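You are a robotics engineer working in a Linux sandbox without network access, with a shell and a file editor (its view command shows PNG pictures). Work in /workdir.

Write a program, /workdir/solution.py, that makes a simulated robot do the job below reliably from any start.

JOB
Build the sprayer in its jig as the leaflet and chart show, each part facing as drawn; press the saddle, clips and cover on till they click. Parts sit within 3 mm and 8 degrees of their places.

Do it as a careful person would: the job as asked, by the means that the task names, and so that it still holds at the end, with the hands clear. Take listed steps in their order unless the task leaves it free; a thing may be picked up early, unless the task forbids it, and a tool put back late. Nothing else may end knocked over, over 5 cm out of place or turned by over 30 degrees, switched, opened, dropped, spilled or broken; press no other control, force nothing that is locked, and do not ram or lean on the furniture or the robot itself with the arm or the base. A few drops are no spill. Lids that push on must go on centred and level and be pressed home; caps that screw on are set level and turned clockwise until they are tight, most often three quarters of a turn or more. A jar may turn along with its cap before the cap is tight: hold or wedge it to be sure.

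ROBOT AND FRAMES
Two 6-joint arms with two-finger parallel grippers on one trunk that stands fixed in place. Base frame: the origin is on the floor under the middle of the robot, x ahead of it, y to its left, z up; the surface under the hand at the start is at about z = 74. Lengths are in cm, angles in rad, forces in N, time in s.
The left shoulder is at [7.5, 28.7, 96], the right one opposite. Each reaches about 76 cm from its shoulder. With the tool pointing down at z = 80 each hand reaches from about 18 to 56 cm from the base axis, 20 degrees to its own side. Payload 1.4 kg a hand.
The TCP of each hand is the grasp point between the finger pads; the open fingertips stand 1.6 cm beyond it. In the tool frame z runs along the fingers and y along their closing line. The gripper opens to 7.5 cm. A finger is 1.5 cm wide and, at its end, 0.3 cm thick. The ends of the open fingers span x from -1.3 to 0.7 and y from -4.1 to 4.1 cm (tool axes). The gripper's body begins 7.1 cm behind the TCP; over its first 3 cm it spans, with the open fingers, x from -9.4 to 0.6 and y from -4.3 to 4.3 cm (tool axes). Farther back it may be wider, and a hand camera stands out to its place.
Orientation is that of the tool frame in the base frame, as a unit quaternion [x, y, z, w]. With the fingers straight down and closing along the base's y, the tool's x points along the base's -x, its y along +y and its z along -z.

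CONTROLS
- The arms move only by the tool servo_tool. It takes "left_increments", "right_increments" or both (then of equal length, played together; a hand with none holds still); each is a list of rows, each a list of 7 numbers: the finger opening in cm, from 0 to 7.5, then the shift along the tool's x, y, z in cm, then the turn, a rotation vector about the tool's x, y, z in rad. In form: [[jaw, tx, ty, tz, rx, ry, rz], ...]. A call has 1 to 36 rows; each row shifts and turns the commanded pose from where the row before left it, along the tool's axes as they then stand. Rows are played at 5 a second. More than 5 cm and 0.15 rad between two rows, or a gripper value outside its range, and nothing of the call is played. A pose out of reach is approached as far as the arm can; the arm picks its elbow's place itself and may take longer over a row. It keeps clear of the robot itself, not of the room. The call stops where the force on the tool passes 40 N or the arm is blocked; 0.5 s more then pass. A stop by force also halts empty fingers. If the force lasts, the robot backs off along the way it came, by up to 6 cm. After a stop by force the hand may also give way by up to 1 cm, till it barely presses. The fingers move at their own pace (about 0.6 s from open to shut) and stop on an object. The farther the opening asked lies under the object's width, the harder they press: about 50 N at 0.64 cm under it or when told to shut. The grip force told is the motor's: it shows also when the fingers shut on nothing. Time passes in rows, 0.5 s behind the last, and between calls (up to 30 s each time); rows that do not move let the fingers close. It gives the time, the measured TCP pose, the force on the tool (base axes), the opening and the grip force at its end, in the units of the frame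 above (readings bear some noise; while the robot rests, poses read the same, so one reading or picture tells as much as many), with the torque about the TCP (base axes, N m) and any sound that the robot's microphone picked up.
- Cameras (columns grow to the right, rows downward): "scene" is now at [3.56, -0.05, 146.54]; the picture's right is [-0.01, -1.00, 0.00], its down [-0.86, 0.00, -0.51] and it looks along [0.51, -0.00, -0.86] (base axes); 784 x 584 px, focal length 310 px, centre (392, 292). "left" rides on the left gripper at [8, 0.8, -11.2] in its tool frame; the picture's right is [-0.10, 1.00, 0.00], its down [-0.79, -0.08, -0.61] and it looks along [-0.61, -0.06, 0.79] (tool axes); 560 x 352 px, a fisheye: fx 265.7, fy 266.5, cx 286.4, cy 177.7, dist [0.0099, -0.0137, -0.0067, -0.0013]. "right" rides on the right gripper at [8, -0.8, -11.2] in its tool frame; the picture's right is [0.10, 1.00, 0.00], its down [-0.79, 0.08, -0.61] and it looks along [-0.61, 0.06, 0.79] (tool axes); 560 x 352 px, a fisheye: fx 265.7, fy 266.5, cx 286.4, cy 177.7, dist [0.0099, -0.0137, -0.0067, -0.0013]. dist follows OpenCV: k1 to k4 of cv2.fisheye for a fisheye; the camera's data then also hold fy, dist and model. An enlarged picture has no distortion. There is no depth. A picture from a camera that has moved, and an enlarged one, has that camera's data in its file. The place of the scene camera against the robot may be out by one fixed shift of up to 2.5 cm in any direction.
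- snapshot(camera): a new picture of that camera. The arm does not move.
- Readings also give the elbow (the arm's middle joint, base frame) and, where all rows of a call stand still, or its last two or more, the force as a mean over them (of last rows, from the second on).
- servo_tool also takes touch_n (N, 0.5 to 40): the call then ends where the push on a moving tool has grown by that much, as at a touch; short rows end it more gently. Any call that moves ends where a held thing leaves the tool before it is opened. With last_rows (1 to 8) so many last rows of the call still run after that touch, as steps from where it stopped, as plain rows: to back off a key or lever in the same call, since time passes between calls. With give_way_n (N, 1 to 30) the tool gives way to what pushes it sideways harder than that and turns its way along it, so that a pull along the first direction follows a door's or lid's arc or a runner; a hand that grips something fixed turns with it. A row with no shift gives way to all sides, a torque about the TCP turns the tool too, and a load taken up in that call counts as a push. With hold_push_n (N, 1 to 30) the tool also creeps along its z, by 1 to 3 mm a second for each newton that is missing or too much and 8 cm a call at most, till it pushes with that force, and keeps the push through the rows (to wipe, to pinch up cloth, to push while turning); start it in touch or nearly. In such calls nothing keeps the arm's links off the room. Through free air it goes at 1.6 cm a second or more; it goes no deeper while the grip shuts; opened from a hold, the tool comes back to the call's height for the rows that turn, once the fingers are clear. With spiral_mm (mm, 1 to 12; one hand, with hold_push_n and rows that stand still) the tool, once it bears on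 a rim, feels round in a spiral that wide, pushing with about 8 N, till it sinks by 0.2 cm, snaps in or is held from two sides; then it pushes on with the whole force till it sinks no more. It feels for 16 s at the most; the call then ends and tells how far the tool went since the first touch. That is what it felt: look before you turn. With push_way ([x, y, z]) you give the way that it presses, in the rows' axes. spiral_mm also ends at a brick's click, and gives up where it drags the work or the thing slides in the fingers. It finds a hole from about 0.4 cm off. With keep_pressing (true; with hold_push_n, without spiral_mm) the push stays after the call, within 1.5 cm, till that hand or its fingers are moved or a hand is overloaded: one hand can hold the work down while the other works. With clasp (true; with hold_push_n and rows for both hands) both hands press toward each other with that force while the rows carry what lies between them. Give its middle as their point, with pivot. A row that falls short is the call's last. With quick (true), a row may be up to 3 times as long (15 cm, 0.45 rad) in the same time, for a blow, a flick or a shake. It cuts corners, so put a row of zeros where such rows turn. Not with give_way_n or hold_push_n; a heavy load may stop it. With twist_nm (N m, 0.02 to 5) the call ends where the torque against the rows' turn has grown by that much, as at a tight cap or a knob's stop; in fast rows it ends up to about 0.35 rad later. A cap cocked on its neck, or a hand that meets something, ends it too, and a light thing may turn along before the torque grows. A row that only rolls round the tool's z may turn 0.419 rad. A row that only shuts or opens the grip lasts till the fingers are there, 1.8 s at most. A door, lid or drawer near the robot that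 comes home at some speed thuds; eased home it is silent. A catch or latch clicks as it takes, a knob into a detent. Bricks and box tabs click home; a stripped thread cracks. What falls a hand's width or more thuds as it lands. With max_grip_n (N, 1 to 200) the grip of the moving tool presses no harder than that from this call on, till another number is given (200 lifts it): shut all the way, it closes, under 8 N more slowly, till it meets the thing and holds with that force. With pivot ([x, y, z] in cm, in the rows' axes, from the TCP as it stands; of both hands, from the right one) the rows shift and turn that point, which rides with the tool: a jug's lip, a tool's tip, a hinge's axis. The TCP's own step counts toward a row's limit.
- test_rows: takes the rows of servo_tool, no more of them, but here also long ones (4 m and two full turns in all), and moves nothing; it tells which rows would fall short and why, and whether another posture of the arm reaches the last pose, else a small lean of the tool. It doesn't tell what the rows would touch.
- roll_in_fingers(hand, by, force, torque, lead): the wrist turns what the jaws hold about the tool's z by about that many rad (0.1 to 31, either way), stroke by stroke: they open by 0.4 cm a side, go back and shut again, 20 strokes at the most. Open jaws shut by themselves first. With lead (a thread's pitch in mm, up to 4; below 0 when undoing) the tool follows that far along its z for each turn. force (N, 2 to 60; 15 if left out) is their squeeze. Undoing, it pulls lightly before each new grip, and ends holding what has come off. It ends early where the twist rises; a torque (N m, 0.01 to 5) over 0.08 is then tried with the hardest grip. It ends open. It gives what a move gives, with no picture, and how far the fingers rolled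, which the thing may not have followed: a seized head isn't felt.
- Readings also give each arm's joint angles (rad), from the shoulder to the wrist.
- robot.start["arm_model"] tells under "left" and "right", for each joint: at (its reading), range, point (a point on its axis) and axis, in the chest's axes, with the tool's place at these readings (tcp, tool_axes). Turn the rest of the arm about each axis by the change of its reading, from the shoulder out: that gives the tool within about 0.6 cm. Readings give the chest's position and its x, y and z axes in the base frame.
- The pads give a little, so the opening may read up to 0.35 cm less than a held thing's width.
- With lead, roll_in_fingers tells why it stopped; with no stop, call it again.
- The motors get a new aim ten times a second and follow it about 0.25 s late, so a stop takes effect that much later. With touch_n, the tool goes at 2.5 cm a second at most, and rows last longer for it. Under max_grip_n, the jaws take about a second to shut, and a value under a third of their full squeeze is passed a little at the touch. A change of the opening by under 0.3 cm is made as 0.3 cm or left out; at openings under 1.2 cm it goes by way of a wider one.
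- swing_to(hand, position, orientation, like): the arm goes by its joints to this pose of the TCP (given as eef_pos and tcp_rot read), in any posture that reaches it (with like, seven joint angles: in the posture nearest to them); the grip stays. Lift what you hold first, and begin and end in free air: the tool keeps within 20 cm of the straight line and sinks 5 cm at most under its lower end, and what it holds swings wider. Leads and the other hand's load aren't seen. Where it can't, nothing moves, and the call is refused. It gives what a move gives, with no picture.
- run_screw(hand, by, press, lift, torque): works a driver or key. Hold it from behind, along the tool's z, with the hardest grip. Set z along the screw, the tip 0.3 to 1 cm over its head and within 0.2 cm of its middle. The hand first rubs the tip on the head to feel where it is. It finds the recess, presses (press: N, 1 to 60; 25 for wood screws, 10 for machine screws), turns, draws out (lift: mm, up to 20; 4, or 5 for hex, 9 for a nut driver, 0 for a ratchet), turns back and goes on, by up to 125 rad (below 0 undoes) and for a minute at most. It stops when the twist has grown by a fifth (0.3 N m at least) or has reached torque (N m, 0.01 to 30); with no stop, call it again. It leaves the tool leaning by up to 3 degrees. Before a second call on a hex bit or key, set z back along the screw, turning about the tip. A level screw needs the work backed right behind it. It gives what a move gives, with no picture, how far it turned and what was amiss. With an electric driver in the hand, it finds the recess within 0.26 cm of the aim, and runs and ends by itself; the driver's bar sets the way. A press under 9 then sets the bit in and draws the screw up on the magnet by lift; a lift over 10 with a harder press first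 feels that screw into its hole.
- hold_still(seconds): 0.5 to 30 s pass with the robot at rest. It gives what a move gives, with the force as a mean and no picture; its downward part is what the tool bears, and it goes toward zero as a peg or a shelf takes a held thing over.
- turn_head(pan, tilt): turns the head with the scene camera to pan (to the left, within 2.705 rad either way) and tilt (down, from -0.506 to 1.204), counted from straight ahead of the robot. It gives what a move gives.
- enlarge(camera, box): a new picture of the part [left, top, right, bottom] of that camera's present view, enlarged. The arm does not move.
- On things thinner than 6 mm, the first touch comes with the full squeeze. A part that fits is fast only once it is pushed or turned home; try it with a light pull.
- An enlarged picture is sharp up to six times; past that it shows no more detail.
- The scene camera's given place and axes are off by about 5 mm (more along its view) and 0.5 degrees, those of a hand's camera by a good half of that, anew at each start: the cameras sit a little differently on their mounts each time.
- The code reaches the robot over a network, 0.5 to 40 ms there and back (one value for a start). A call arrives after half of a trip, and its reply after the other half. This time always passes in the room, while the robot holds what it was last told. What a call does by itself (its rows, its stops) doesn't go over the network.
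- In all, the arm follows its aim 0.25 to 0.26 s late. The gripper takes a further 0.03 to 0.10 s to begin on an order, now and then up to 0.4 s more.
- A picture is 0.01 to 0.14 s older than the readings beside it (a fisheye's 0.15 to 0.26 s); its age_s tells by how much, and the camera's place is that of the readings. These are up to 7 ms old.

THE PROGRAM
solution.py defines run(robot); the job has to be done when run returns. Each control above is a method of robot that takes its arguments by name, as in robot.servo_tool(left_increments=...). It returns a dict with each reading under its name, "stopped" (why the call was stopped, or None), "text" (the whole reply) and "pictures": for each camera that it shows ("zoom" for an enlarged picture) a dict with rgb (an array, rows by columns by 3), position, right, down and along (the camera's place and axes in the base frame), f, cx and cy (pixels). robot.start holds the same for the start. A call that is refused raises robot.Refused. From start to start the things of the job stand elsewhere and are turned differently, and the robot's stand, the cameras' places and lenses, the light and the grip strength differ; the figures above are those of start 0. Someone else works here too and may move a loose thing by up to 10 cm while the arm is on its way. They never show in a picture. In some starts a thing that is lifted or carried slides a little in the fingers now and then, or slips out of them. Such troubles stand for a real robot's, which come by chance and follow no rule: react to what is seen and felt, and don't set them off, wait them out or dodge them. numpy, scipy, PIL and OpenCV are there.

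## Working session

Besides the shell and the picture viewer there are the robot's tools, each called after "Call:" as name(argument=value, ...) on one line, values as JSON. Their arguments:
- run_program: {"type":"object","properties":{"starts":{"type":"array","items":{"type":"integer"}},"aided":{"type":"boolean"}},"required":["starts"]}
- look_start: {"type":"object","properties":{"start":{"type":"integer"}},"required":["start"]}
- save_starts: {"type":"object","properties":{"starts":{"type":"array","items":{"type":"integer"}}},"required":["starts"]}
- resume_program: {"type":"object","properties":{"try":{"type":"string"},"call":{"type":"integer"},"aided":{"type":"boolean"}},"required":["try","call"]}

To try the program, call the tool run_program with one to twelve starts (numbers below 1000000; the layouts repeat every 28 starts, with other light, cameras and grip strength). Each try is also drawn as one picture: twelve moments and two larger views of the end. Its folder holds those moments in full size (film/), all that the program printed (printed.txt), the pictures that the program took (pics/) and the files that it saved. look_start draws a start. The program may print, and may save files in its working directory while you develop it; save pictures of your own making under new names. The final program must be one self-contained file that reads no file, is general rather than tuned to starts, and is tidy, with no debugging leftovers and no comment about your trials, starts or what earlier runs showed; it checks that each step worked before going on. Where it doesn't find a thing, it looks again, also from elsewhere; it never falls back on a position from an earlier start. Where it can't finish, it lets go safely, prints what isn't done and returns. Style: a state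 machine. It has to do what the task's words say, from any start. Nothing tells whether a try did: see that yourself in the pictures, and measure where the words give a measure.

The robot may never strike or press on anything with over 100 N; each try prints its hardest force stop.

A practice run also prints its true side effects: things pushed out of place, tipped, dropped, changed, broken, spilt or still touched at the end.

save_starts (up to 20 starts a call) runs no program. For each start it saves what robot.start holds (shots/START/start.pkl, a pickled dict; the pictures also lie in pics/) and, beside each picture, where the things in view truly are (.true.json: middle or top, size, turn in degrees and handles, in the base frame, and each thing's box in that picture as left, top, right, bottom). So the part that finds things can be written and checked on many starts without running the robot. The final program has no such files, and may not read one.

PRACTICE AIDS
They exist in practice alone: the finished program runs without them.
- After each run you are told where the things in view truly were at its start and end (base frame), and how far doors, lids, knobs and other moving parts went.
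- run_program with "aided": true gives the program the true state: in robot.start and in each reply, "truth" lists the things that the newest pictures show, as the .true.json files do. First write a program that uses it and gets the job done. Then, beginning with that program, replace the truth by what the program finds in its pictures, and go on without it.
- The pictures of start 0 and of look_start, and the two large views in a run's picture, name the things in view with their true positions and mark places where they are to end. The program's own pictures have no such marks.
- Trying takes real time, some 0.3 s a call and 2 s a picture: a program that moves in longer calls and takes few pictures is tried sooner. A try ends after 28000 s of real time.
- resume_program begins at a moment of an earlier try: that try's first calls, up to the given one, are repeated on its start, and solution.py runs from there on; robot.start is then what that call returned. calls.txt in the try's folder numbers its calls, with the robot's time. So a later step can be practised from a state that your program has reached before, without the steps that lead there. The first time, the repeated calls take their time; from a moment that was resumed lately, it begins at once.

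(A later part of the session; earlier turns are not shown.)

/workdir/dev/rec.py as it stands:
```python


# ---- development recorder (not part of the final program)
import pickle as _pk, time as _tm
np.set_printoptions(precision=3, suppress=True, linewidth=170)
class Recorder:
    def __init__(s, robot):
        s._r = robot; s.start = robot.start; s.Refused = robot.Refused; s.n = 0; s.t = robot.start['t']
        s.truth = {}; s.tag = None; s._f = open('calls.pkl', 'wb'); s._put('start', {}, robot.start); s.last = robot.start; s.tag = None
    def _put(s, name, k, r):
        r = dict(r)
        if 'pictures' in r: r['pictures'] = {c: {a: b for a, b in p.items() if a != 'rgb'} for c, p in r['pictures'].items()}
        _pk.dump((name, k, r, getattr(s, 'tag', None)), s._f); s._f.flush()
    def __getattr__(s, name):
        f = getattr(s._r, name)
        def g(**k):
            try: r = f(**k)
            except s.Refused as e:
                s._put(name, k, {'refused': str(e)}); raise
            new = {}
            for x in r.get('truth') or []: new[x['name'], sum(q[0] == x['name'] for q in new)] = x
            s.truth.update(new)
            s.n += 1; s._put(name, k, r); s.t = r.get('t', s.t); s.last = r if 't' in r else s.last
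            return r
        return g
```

```bash
cd /workdir; ls; ls dev src; wc -l src/*; cat dev/mk.sh
```

```text
dev
pics
runs
shots
solution.py
src
start0
dev:
attic
e1.py
e2.py
e3.py
e4.py
e5.py
e6.py
ed.py
err.py
kin.py
kin0.py
lead.py
lib.py
m_arch.py
m_cover.py
m_fing.py
m_jig.py
m_parts.py
m_shell.py
mk.sh
mkx.sh
notes.py
opt.json
ov.py
rec.py
t.py
t2.py
t_cal.py
t_face.py
t_find.py
t_fing.py
t_ho.py
t_hue.py
t_kit.py
t_m.py
t_plan.py
t_seq.py
t_x.py
t_x2.py
tr.py
util.py
x1.py
x2.py
x_a.py
xlib.py

src:
a_math.py
b_solid.py
c_fit.py
d_arm.py
e_models.py
f_finder.py
g_bench.py
h_plan.py
i_hand.py
j_job.py
   125 src/a_math.py
   123 src/b_solid.py
   292 src/c_fit.py
    62 src/d_arm.py
   364 src/e_models.py
   255 src/f_finder.py
   138 src/g_bench.py
   388 src/h_plan.py
   255 src/i_hand.py
   563 src/j_job.py
  2565 total
#!/bin/bash
# dev build; usage: mk.sh '{"stop":...}'
cd /workdir
echo "${1:-{\}}" > dev/opt.json
rm -f dev/halt
( echo "import os; os.environ['OMP_NUM_THREADS']=os.environ['OPENBLAS_NUM_THREADS']='1'"; cat src/[a-z]_*.py dev/rec.py dev/notes.py ) > solution.py
python3 -c "import ast;ast.parse(open('solution.py').read())" && python3 -m pyflakes solution.py 2>/dev/null | head
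```

```bash
cd /workdir; cat src/j_job.py
```

```text
# ---------------------------------------------------------------- the job

GRIP_FORCE, PINCH_FORCE = 30, 6
STEP = 0.45


def backed_off(tool, by, up=0.0):
    return shifted(tool, up * EZ - by * tool[:3, 2])


def grip_depth(part, grip):
    """How far the tool has to back off till its fingers are clear of the part."""
    points = apply(inv(grip), skin_points(part.solid))
    near = (np.abs(points[:, 1]) < 4.5) & (points[:, 0] < 1.0) & (points[:, 0] > finger_at(points[:, 2], 1) - 0.4)
    return TIP + 0.5 - points[near, 2].min(initial=0.0)


class Job:
    """The state machine. Each state is a method that returns the next state."""

    def __init__(self, robot):
        self.robot, self.bench = robot, Bench()
        self.arms = {side: Arm(robot, name) for name, side in SIDES.items()}
        self.arm, self.ready, self.holding = self.arms[1], False, False
        self.part, self.before = None, ()
        self.move = self.grip = self.first_grip = self.released_at = None
        self.tries, self.doubts = Counter(), []

    def run(self, state):
        while state is not None:
            checkpoint(self, state)  #dev
            try:
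                state = state()
            except (Stopped, self.robot.Refused):
                note_stop(self)  #dev
                state = self.recover if self.allowed('recover', 8) else None
        missing = [part.name for part in self.bench.parts if not part.built]
        print('Not done: ' + ', '.join(missing) if missing else 'The sprayer is built.')
        if self.doubts:
            print('Not surely in place: ' + ', '.join(self.doubts))

    def allowed(self, what, times):
        """Counts a try at something for the present part, and tells whether it is still within its number."""
        self.tries[self.part and self.part.name, what] += 1
        return self.tries[self.part and self.part.name, what] <= times

    def go(self, side, tool):
        """Takes an empty hand to a pose, with the other one out of its way."""
        relief = self.bench.relief()
        self.arm = self.arms[-side]
        self.arm.park(relief)
        self.arm = self.arms[side]
        self.arm.travel(tool, relief)

    def clear_hands(self):
        relief = self.bench.relief()
        for self.arm in (self.arm, self.arms[-self.arm.side]):
            self.arm.park(relief)

    # ------------------------------------------------------------ finding things

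    def overview(self):
        """A sharp picture of the whole table, with both hands out of the way."""
        self.clear_hands()
        wide = self.robot.snapshot(camera='scene')['pictures']['scene']
        size = np.array(wide['rgb'].shape[1::-1])
        corners = [[size / 2 + np.array([(i, j), (i + 1, j + 1)]) * size * wide['f'] / 1760 for i in range(-2, 2)]
                   for j in (-1, 0)]
        tiles = [[self.robot.enlarge(camera='scene', box=box.ravel().tolist())['pictures']['zoom'] for box in row]
                 for row in corners]
        view = View.of(dict(tiles[0][0], rgb=np.vstack([np.hstack([tile['rgb'] for tile in row]) for row in tiles])))
        view.T = View.of(wide).T
        return view

    def set_up(self):
        """Finds the jig, measures both arms against it, and finds the parts."""
        bench = self.bench
        for pan, tilt in ((0, 1.0), (0, 0.92), (0.2, 1.06), (-0.2, 1.06)):
            self.robot.turn_head(pan=pan, tilt=tilt)
            view = self.overview()
            if bench.find_jig(view):
                break
        else:
            return self.finish
        calibration = Calibration(self.arms, bench)
        for arm in self.arms.values():
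            arm.jaw, found = 4.0, 0
            for T in calibration.viewpoints(arm):
                if found < 7:
                    self.go(arm.side, T)
                    found += calibration.observe(arm)
            note('cal', arm.name, found, len(calibration.finger_views))  #dev
            if found < 3:
                return self.set_up if self.allowed('set up', 1) else self.finish
        note('calibration', calibration.unknowns[:12], calibration.unknowns[12:], (calibration.misfits(calibration.unknowns) ** 2).sum(1).round())  #dev
        bench.survey(view)
        note_bench(self, view)  #dev
        self.ready = True
        return self.choose

    def choose(self):
        """Takes up the leaflet's next part; before the shell, whatever lies where the shell is to go."""
        bench = self.bench
        todo = [part for part in bench.parts if not part.built]
        if not todo:
            return self.finish
        self.part, self.before = todo[0], ()
        if self.part is bench.shell:
            room = Relief([(SHELL.solid, bench.seat(bench.shell))])
            for i, part in enumerate(todo[1:-1], 1):
                if part.T is not None and (room.under(apply(part.T, part.solid.corners), 2.5) > TABLE_Z + 0.1).any():
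                    self.part, self.before = part, todo[:i]
                    break
        if self.part.T is None:
            return self.search
        return self.check if bench.in_shell(self.part) and not self.part.measured else self.plan

    def search(self):
        """Looks over the table for a part, and where that fails, from above with a hand's camera."""
        part, bench = self.part, self.bench
        if not self.allowed('search', 7):
            return self.finish
        view = self.overview()
        bench.survey(view)
        note_bench(self, view)  #dev
        places = [bench.jig[:3, 3] + (x, y, 0) for y in (0, 18, -18, 36, -36) for x in (6, -10)]
        for place in [part.last_seen] * (part.last_seen is not None) + places:
            if part.T is not None or part.kind.large:
                break
            place = np.r_[place[:2], TABLE_Z + 2]
            found = plan_view(place, bench.relief(), 27, ARMS)
            if found:
                self.arms[found[0]].jaw = WIDE_OPEN
                self.go(*found)
                bench.find_small(self.arm.look(place, 16, []), [part])
                note('scan', place, part.T is not None)  #dev
        return self.choose if part.T is not None or self.allowed('miss', 1) else self.finish

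    def sighted(self, T, anew=True):
        """Where the hand's camera sees the loose part that should be at T; None if it isn't near.

        Anew, and where the view allows it, every way in which the part might lie there is considered.
        """
        part, arm, bench = self.part, self.arm, self.bench
        kind, others = part.kind, bench.backdrop([part])
        if kind.large:
            view = arm.look(blend(arm.T, T, 0.5)[:3, 3], 13, others)
        else:
            view = arm.look(T[:3, 3], 2 * kind.reach + 1.5, others)
        if part.measured:
            return T if self.anchor(view, T, anew) else None
        if anew and not kind.large and not kind.thin and view.T[2, 2] < -0.4:
            quality, seen = sight(kind, view, T[:3, 3], bench.ground(), 0.15, T)
        else:
            doubt = 0.6 if anew else 0.2
            tilt, yaw = (0.01, 0.04) if kind.large else (0.02, 0.04) if kind.thin else (0.02, 0.1)
            info = spread((doubt, doubt, doubt / 2.5), (tilt, tilt, yaw))
            fits = [fit_pose(part.solid, T @ flip, [view], info, 0.35, search=1.6 * doubt)
                    for flip in FLIPS[:4 if anew and kind.thin else 1]]
            fit = fits[np.argmax([bias * fit.count * (fit.score - 0.35) for bias, fit in zip((1.3, 1.1, 1, 1), fits)])]
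            quality, seen = fit.score - 0.2, fit.T
        note_fit(self, 'sight', view, part, T, seen, quality)  #dev
        return kind.nearest_twin(seen, T) if quality > 0.18 else None

    def anchor(self, view, T, first):
        """Corrects the arm's bias by where a view shows the shell, or the jig; the part in work is at T."""
        bench, arm = self.bench, self.arm
        solid, base = (SHELL.solid, bench.shell.T) if bench.shell.built else (JIG, bench.jig)
        others, views, doubt = view.others, [view], 0.35 if first else 0.12
        if first and not self.part.kind.large:
            views.insert(0, arm.look(blend(T, base, 0.3)[:3, 3], 13, others[:-1]))
        for each in views:
            each.others = [thing for thing in others if thing[0] is not solid] + [(self.part.solid, T)]
        fit = fit_pose(solid, base, views, spread(doubt, doubt / 30), 0.25, arm.T[:3, 3], 1.5 * doubt)
        note_fit(self, 'base', views[0], None, base, fit.T, fit.score, solid, count=fit.count)  #dev
        view.others = others
        if fit.score > 0.4:
            arm.correct(base @ inv(fit.T), view)
        return fit.score > 0.4

    # ------------------------------------------------------------ picking a part up

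    def plan(self):
        part, bench = self.part, self.bench
        if not self.allowed('plan', 14):
            return self.finish
        source, self.move = plan_pick(part, bench, part.failures, self.before)
        note_move(self, source)  #dev
        if self.move is None:
            if part.measured and part.kind.apart(part.T, bench.seat(part))[0] < 0.5:
                self.doubts.append(part.name)
                return self.accept
            part.lose()
            return self.search if self.allowed('no plan', 2) else self.finish
        part.T, self.grip = source, self.move.grip
        return self.approach

    def approach(self):
        """Brings the open fingers round the part, sighting it twice on the way."""
        part, depth = self.part, grip_depth(self.part, self.grip)
        arm = self.arms[self.move.side]
        arm.jaw = min(WIDE_OPEN, self.move.width + 2 * PICK_SPARE)
        self.go(arm.side, backed_off(part.T @ self.grip, depth + 2.5, 1.0))
        for last in (False, True):
            seen = self.sighted(part.T, not last)
            if seen is None:
                part.failures.append((arm.side, self.grip))
                part.lose()
                return self.search
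            shift, angle = part.kind.apart(seen, part.T)
            part.T = seen
            if shift > 1.0 or angle > 0.2:
                return self.plan
            arm.reach(backed_off(seen @ self.grip, 0 if last else depth), *((0.08, 0.1) if last else (0.3, 0.4)))
        miss = (arm.T - part.T @ self.grip)[:3, 3]
        note('reach', miss, arm.force)  #dev
        return self.grasp if norm(miss) < 0.45 else self.let_go

    def gripping(self):
        return self.arm.gap > 0.03 and -0.33 < self.arm.gap - self.move.width < 0.1

    def grasp(self):
        part, arm = self.part, self.arm
        planned = inv(self.grip)
        off = twist_between(planned, inv(arm.T) @ part.T, np.zeros(3))
        self.grip = self.first_grip = inv(moved(planned, off * (1, 0, 1, 0, 1, 0), np.zeros(3)))
        arm.set_jaw(0, GRIP_FORCE)
        note('gap', arm.gap, self.move.width, 'F', arm.force)  #dev
        if not self.gripping():
            return self.let_go
        self.holding, part.measured = True, False
        arm.line(shifted(arm.T, 2.5 * EZ))
        if self.gripping() and self.measure_grip(self.look_at_load(), 0.6):
            return self.carry
        arm.line(shifted(arm.T, -2.2 * EZ))
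        return self.let_go

    def let_go(self):
        """Gives up a grip; the part is then sighted anew."""
        arm, tool = self.arm, self.arm.T
        self.holding = False
        self.part.failures.append((arm.side, self.move.grip))
        arm.relax()
        arm.set_jaw(max(arm.gap, self.move.width) + 2 * PICK_SPARE)
        arm.line(backed_off(tool, grip_depth(self.part, self.grip) + 1.5, 1.0))
        return self.relocate

    def relocate(self):
        part = self.part
        part.measured = False
        if not self.bench.in_shell(part):
            seen = self.sighted(part.T)
            if seen is None:
                part.lose()
            part.T = seen
        return self.choose

    def held(self):
        return self.arm.T @ inv(self.grip)

    def look_at_load(self):
        part, arm = self.part, self.arm
        middle = blend(arm.T, self.held(), 0.5 if part.kind.large else 1)[:3, 3]
        return arm.look(middle, 13 if part.kind.large else max(4.5, part.kind.reach + 1.5), self.bench.backdrop([part]))

    def measure_grip(self, view, search):
        """Measures how the part lies in the fingers, where it may have slid, and tells whether it is seen there."""
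        part, arm, T = self.part, self.arm, self.held()
        tcp, square = arm.T[:3, 3], 0.03 if part.kind.large else 0.01
        info = spread((0.15, 0.03, 0.15), (square, 0.1, square), arm.T)
        fit = fit_pose(part.solid, T, [view], info, 0.3, tcp, search, arm.T @ inv(self.first_grip))
        if fit.score < 0.4:
            info = spread((0.4, 0.03, 0.4), (square, 0.2, square), arm.T)
            slid = max((fit_pose(part.solid, moved(T, np.r_[0, 0, 0, angle * arm.T[:3, 1]], tcp), [view], info, 0.35, tcp, 1.2)
                        for angle in (0, -0.25, 0.25, -0.5, 0.5)), key=lambda fit: fit.score)
            if slid.score > 0.5 and slid.count > 0.5 * fit.count:
                fit, self.first_grip = slid, inv(slid.T) @ arm.T
        note_fit(self, 'held', view, part, T, fit.T, fit.score, count=fit.count)  #dev
        if fit.score > 0.35:
            self.grip = inv(fit.T) @ arm.T
        return fit.score > 0.35

    # ------------------------------------------------------------ putting it in

    def rise(self):
        """How far above its seat the part is to be let go, so that the fingers, as they hold it, stay clear."""
        if self.move.stop != 'seat':
            return 0.0
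        seat = self.part.kind.nearest_twin(self.bench.seat(self.part), self.move.target)
        fingers = apply(seat @ self.grip, finger_cloud(self.move.width, 0.1))
        planned = (self.move.target - seat)[2, 3]
        return float(np.clip(self.bench.relief([self.part]).sunk(fingers) + 0.1, 0, planned + 0.6))

    def mouth(self):
        """How far above its place the part begins to enter it."""
        return self.part.kind.entry if self.move.stop == 'seat' else 0.0

    def tool_for(self, offset):
        """The tool's pose that has the held part at its place, or so far from it."""
        held = self.held()
        place = self.bench.seat(self.part) if self.move.stop == 'seat' else self.move.target
        return self.part.kind.nearest_twin(shifted(place, offset), held) @ self.grip

    def carry(self):
        part, arm, move = self.part, self.arm, self.move
        goal = shifted(move.target, (self.mouth() + 1.3) * EZ) @ self.grip
        if move.stop == 'table':
            goal = shifted(move.target, 1.5 * EZ) @ move.grip
        elif not reachable(arm.side, move.target @ self.grip):
            return self.lay_aside
        arm.travel(goal, self.bench.relief([part]), apply(inv(self.grip), skin_points(part.solid)[::3]))
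        return self.put_down if move.stop == 'table' else self.align

    def lay_aside(self):
        """Plans to put the held part down, so that it can be taken better."""
        part, arm = self.part, self.arm
        part.failures.append((arm.side, self.move.grip))
        arm.line(shifted(arm.T, 3 * EZ))
        in_hand, move = plan_put_down(part, self.bench, arm.side, self.grip)
        if move is None or not self.allowed('lay aside', 4):
            move = self.move._replace(target=part.T, grip=self.grip, stop='table')
        else:
            self.grip = self.first_grip = inv(in_hand)
        self.move = move
        note_move(self, self.held())  #dev
        return self.carry

    def align(self):
        """Brings the part just over the mouth of its place."""
        part, arm = self.part, self.arm
        for looks in range(4):
            view = self.look_at_load()
            seen = self.measure_grip(view, 0.3)
            anchored = self.anchor(view, self.held(), not looks)
            if not (looks or seen and anchored) and self.allowed('unseen', 2):
                return self.lay_aside
            goal = self.tool_for((0.35 + max(self.mouth(), self.rise())) * EZ)
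            if not reachable(arm.side, goal) and self.allowed('unreachable', 2):
                return self.lay_aside
            error = twist_between(arm.T, goal, self.held()[:3, 3])
            note('align', error[:3], error[3:] / DEG)  #dev
            arm.settle(goal, 0.05, 0.3)
            if norm(error[:2]) < 0.15 and abs(error[2]) < 0.5 and norm(error[3:]) * part.kind.reach < 0.25:
                break
        return self.insert

    def lower(self, aside, rise):
        """Lowers the part in short steps, steering it on the way, and tells how far above its place it stays."""
        arm = self.arm
        goal, caught, stalls = self.tool_for(aside + rise * EZ), self.mouth() - 0.65 - rise, 0
        left = (arm.T - goal)[2, 3]
        while left > 0.07 and stalls < 2:
            step = STEP if left > caught else left
            arm.line(shifted(goal, max(left - step, -0.1) * EZ), 0.5)
            if (arm.T - goal)[2, 3] > max(caught, 0.07):
                arm.steer(goal, 0.09)
            stalls += left - (arm.T - goal)[2, 3] < 0.3 * min(step, left)
            left = (arm.T - goal)[2, 3]
            note('  step', (arm.T - goal)[:3, 3], arm.force)  #dev
        for _ in range(2):
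            if (arm.T - goal)[2, 3] > 0.1 and arm.force[2] < 4:
                arm.push(-1.5 * EZ, arm.T[:3, 3])
                note('  push', (arm.T - goal)[:3, 3], arm.force)  #dev
        view = self.look_at_load()
        self.measure_grip(view, 0.3)
        self.anchor(view, self.held(), False)
        note('inserted rise', rise, (arm.T - self.tool_for(np.zeros(3)))[:3, 3])  #dev
        return (arm.T - self.tool_for(np.zeros(3)))[2, 3]

    def insert(self):
        """Puts the part in; where it catches, it is tried a little aside, mostly along the camera's sight."""
        arm, kind, rise = self.arm, self.part.kind, self.rise()
        ahead = unit((self.held() - arm.camera())[:3, 3] * (1, 1, 0))
        deep_enough = max(rise + 0.27, 0.45 * kind.snaps, 0 if kind.large else self.mouth() - 0.65)
        for along, across in ((0, 0), (0.22, 0), (-0.22, 0), (0, 0.16), (0, -0.16), (0.45, 0), (-0.45, 0)):
            aside = along * ahead + across * np.cross(EZ, ahead)
            if along or across:
                arm.relax()
                arm.line(shifted(arm.T, 0.4 * EZ), 0.6)
                arm.settle(self.tool_for(aside + (0.35 + max(self.mouth(), rise)) * EZ), 0.05, 0.3)
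            if self.lower(aside, rise) < deep_enough:
                return self.release
        arm.relax()
        return self.lay_aside if self.allowed('caught', 2) else self.release

    def put_down(self):
        """Sets the part on a level spot."""
        part, arm, target = self.part, self.arm, self.move.target
        self.measure_grip(self.look_at_load(), 0.3)
        tool = target @ self.move.grip
        T = part.kind.nearest_twin(tool @ inv(self.grip), target)
        level = part.kind.levelled(T)[0] if part.kind.levelled(target)[1] < 0.05 else T
        floor = apply(target, part.solid.corners)[:, 2].min()
        goal = part.kind.lying(level[:3, :3], (*level[:2, 3], floor)) @ inv(T) @ tool
        goal = goal if reachable(arm.side, goal) else tool
        arm.reach(shifted(goal, 0.5 * EZ), 0.3, 0.3)
        arm.line(shifted(goal, -0.2 * EZ), 0.5)
        note('down', twist_between(arm.T, goal, goal[:3, 3]), arm.force)  #dev
        return self.release

    def release(self):
        """Opens the fingers as far as there is room, and backs off along them."""
        part, arm, width = self.part, self.arm, self.move.width
        part.T, tool, relief = self.held(), arm.T, self.bench.relief([part])
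        spares = [spare for spare in (0.3, PICK_SPARE) if relief.sunk(apply(tool, finger_cloud(width, spare + 0.15))) < 0]
        arm.relax()
        self.holding, self.released_at = False, tool
        arm.set_jaw(width + 2 * max(spares, default=RELEASE_SPARE))
        note('released', arm.gap, (arm.T - tool)[:3, 3])  #dev
        depth = grip_depth(part, self.grip)
        arm.line(backed_off(tool, depth), 0.8)
        arm.line(backed_off(tool, depth + 1.5, 1.0))
        note_truth(self)  #dev
        return self.check if self.move.stop == 'seat' else self.relocate

    # ------------------------------------------------------------ checking, mending and pressing

    def look_at_part(self):
        """A view of the part in work, made true by the shell or the jig; none if they aren't seen."""
        part, arm = self.part, self.arm
        view = arm.look(blend(arm.T, part.T, 0.7 if part.kind.large else 1)[:3, 3],
                        14 if part.kind.large else max(4.5, part.kind.reach + 2), self.bench.backdrop([part]))
        return [view] if self.anchor(view, part.T, True) else []

    def fit_in_shell(self, views):
        """The pose of the part in work that fits these views best; if it isn't at its seat, it may be turned."""
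        part = self.part
        seat = part.kind.nearest_twin(self.bench.seat(part), part.T)
        starts = [(part.T, 0.6)] + [(seat, 0)] * (part.kind.apart(part.T, seat)[0] < 1.5)
        fits = [fit_pose(part.solid, T, views, spread(0.3, 0.12), 0.3, search=search) for T, search in starts]
        if max(fit.score for fit in fits) < 0.55 and not part.kind.large:
            T = starts[-1][0]
            fits += [fit_pose(part.solid, moved(T, np.r_[0, 0, 0.2, angle * axis], T[:3, 3]), views, spread(0.5, 0.2), 0.45, search=0.7)
                     for axis in T[:3, :3].T for angle in (-0.6, -0.3, 0.3, 0.6)]
        return max(fits, key=lambda fit: fit.score)

    def check(self):
        """Measures from two or three sides how the part lies in its seat."""
        part, bench, kind = self.part, self.bench, self.part.kind
        if not self.allowed('check', 14):
            return self.finish
        near_hand = norm((self.arm.T - part.T)[:3, 3]) < (16 if kind.large else 9)
        views, fit = self.look_at_part() if near_hand else [], None
        for looks in range(3):
            rays = [unit(part.T[:3, 3] - view.T[:3, 3]) for view in views]
            facing = part.T[:3, np.argmin(part.solid.hi - part.solid.lo)] * kind.thin
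            found = plan_view(part.middle(), bench.relief(), 27 if kind.large else 19, (self.arm.side, -self.arm.side), rays, facing)
            if found:
                self.arms[found[0]].jaw = 6.0
                self.go(*found)
                views = self.look_at_part() + views
            if len(views) < 2:
                continue
            fit = self.fit_in_shell(views)
            shift, angle = kind.apart(fit.T, bench.seat(part))
            for k, view in enumerate(views): note_fit(self, 'placed%d' % k, view, part, kind.nearest_twin(bench.seat(part), fit.T), fit.T, fit.score, count=fit.count, quiet=k)  #dev
            note('CHECK', part.name, shift, angle / DEG)  #dev
            leeway = 1.6 if part.clicked else 1.0 if len(views) < 3 else 1.3
            if fit.score > 0.42 and shift < 0.2 * leeway and angle < (5.5 + 3 * (kind is JET)) * DEG * leeway ** 0.7:
                part.T = fit.T
                return self.press if kind.snaps and not part.clicked and self.allowed('press', 3) else self.accept
            if len(views) > 2 or fit.score > 0.5 and kind.snaps and not part.clicked:
                break
        if fit is None or fit.score < 0.35:
            part.lose()
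            return self.search
        part.T, part.measured = fit.T, True
        return self.mend

    def mend(self):
        """Chooses how to set right a part that doesn't sit well: by a pinch, a press, or a new grip."""
        part, seat = self.part, self.bench.seat(self.part)
        aside, angle = norm((part.T - seat)[:2, 3]), part.kind.apart(part.T, seat)[1]
        if part.clicked and not part.kind.large:
            self.doubts.append(part.name)
            return self.accept
        if aside < 0.45 and angle < 30 * DEG:
            turned = abs(rotvec(part.kind.nearest_twin(part.T, seat) @ inv(seat))[2]) > 0.5 * angle
            if part.kind is JET and self.released_at is not None and turned and self.allowed('pinch', 2):
                return self.pinch
            if angle < 20 * DEG and self.allowed('press', 3):
                return self.press
        return self.plan

    def pinch(self):
        """Squares the part by shutting the fingers lightly where they let go of it."""
        part, tool, arm = self.part, self.released_at, self.arms[self.move.side]
        depth, arm.jaw = grip_depth(part, self.grip), self.move.width + 2 * PICK_SPARE
        self.go(arm.side, backed_off(tool, depth + 1.5, 1.0))
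        self.look_at_part()
        arm.reach(backed_off(tool, depth), 0.2, 0.3)
        arm.reach(tool, 0.08, 0.15)
        arm.set_jaw(0, PINCH_FORCE)
        note('pinch', arm.gap)  #dev
        return self.release

    def press(self):
        """Presses the part down with shut fingertips: one that snaps till it clicks, any other lightly."""
        part, bench = self.part, self.bench
        for spot in part.kind.press_at:
            point = apply(part.kind.nearest_twin(part.T, bench.seat(part)), spot)
            found = plan_press(point, bench.relief())
            if not found:
                continue
            side, tool = found
            arm = self.arms[side]
            arm.jaw, arm.clicks = 0.0, 0
            self.go(side, shifted(tool, 2 * EZ))
            note('press', arm.name, _desc(side, tool))  #dev
            self.look_at_part()
            arm.reach(shifted(tool, 0.5 * EZ), 0.08, 0.2)
            arm.line(shifted(tool, -0.1 * EZ), 0.5)
            note('touch', (arm.T - tool)[:3, 3], arm.force)  #dev
            touching = arm.command
            for _ in range(8 if part.kind.snaps else 1):
                if not arm.clicks and arm.force[2] < 31:
                    arm.push(-4.0 * EZ, point)
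                    note('push', (arm.T - tool)[:3, 3], arm.force, arm.clicks)  #dev
            arm.play([touching], 1.0)
            arm.line(shifted(tool, 2 * EZ))
            part.clicked |= arm.clicks > 0
            note_truth(self)  #dev
            if arm.clicks:
                break
        self.arm.set_jaw(4.0)
        return self.check

    def accept(self):
        part, bench = self.part, self.bench
        part.T, part.built = part.T if part is bench.shell else bench.seat(part), True
        self.released_at = None
        note_truth(self, True)  #dev
        return self.choose

    # ------------------------------------------------------------ troubles and the end

    def recover(self):
        """After a move that was stopped: lifts the hand, and goes on with its load or looks for the part."""
        part, arm = self.part, self.arm
        arm.resume()
        if self.holding and self.gripping():
            arm.line(shifted(arm.T, 1.5 * EZ))
            return self.carry if self.allowed('carry on', 1) else self.lay_aside
        if self.holding:
            part.T, self.holding = self.held(), False
        arm.line(backed_off(arm.T, 2.0, 2.0))
        if not self.ready:
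            return self.set_up
        if not part.built:
            part.lose()
        return self.choose

    def finish(self):
        self.clear_hands()


def run(robot):
    robot = Recorder(robot)  #dev
    if resumed(robot): return  #dev
    job = Job(robot)
    job.run(job.set_up)
```

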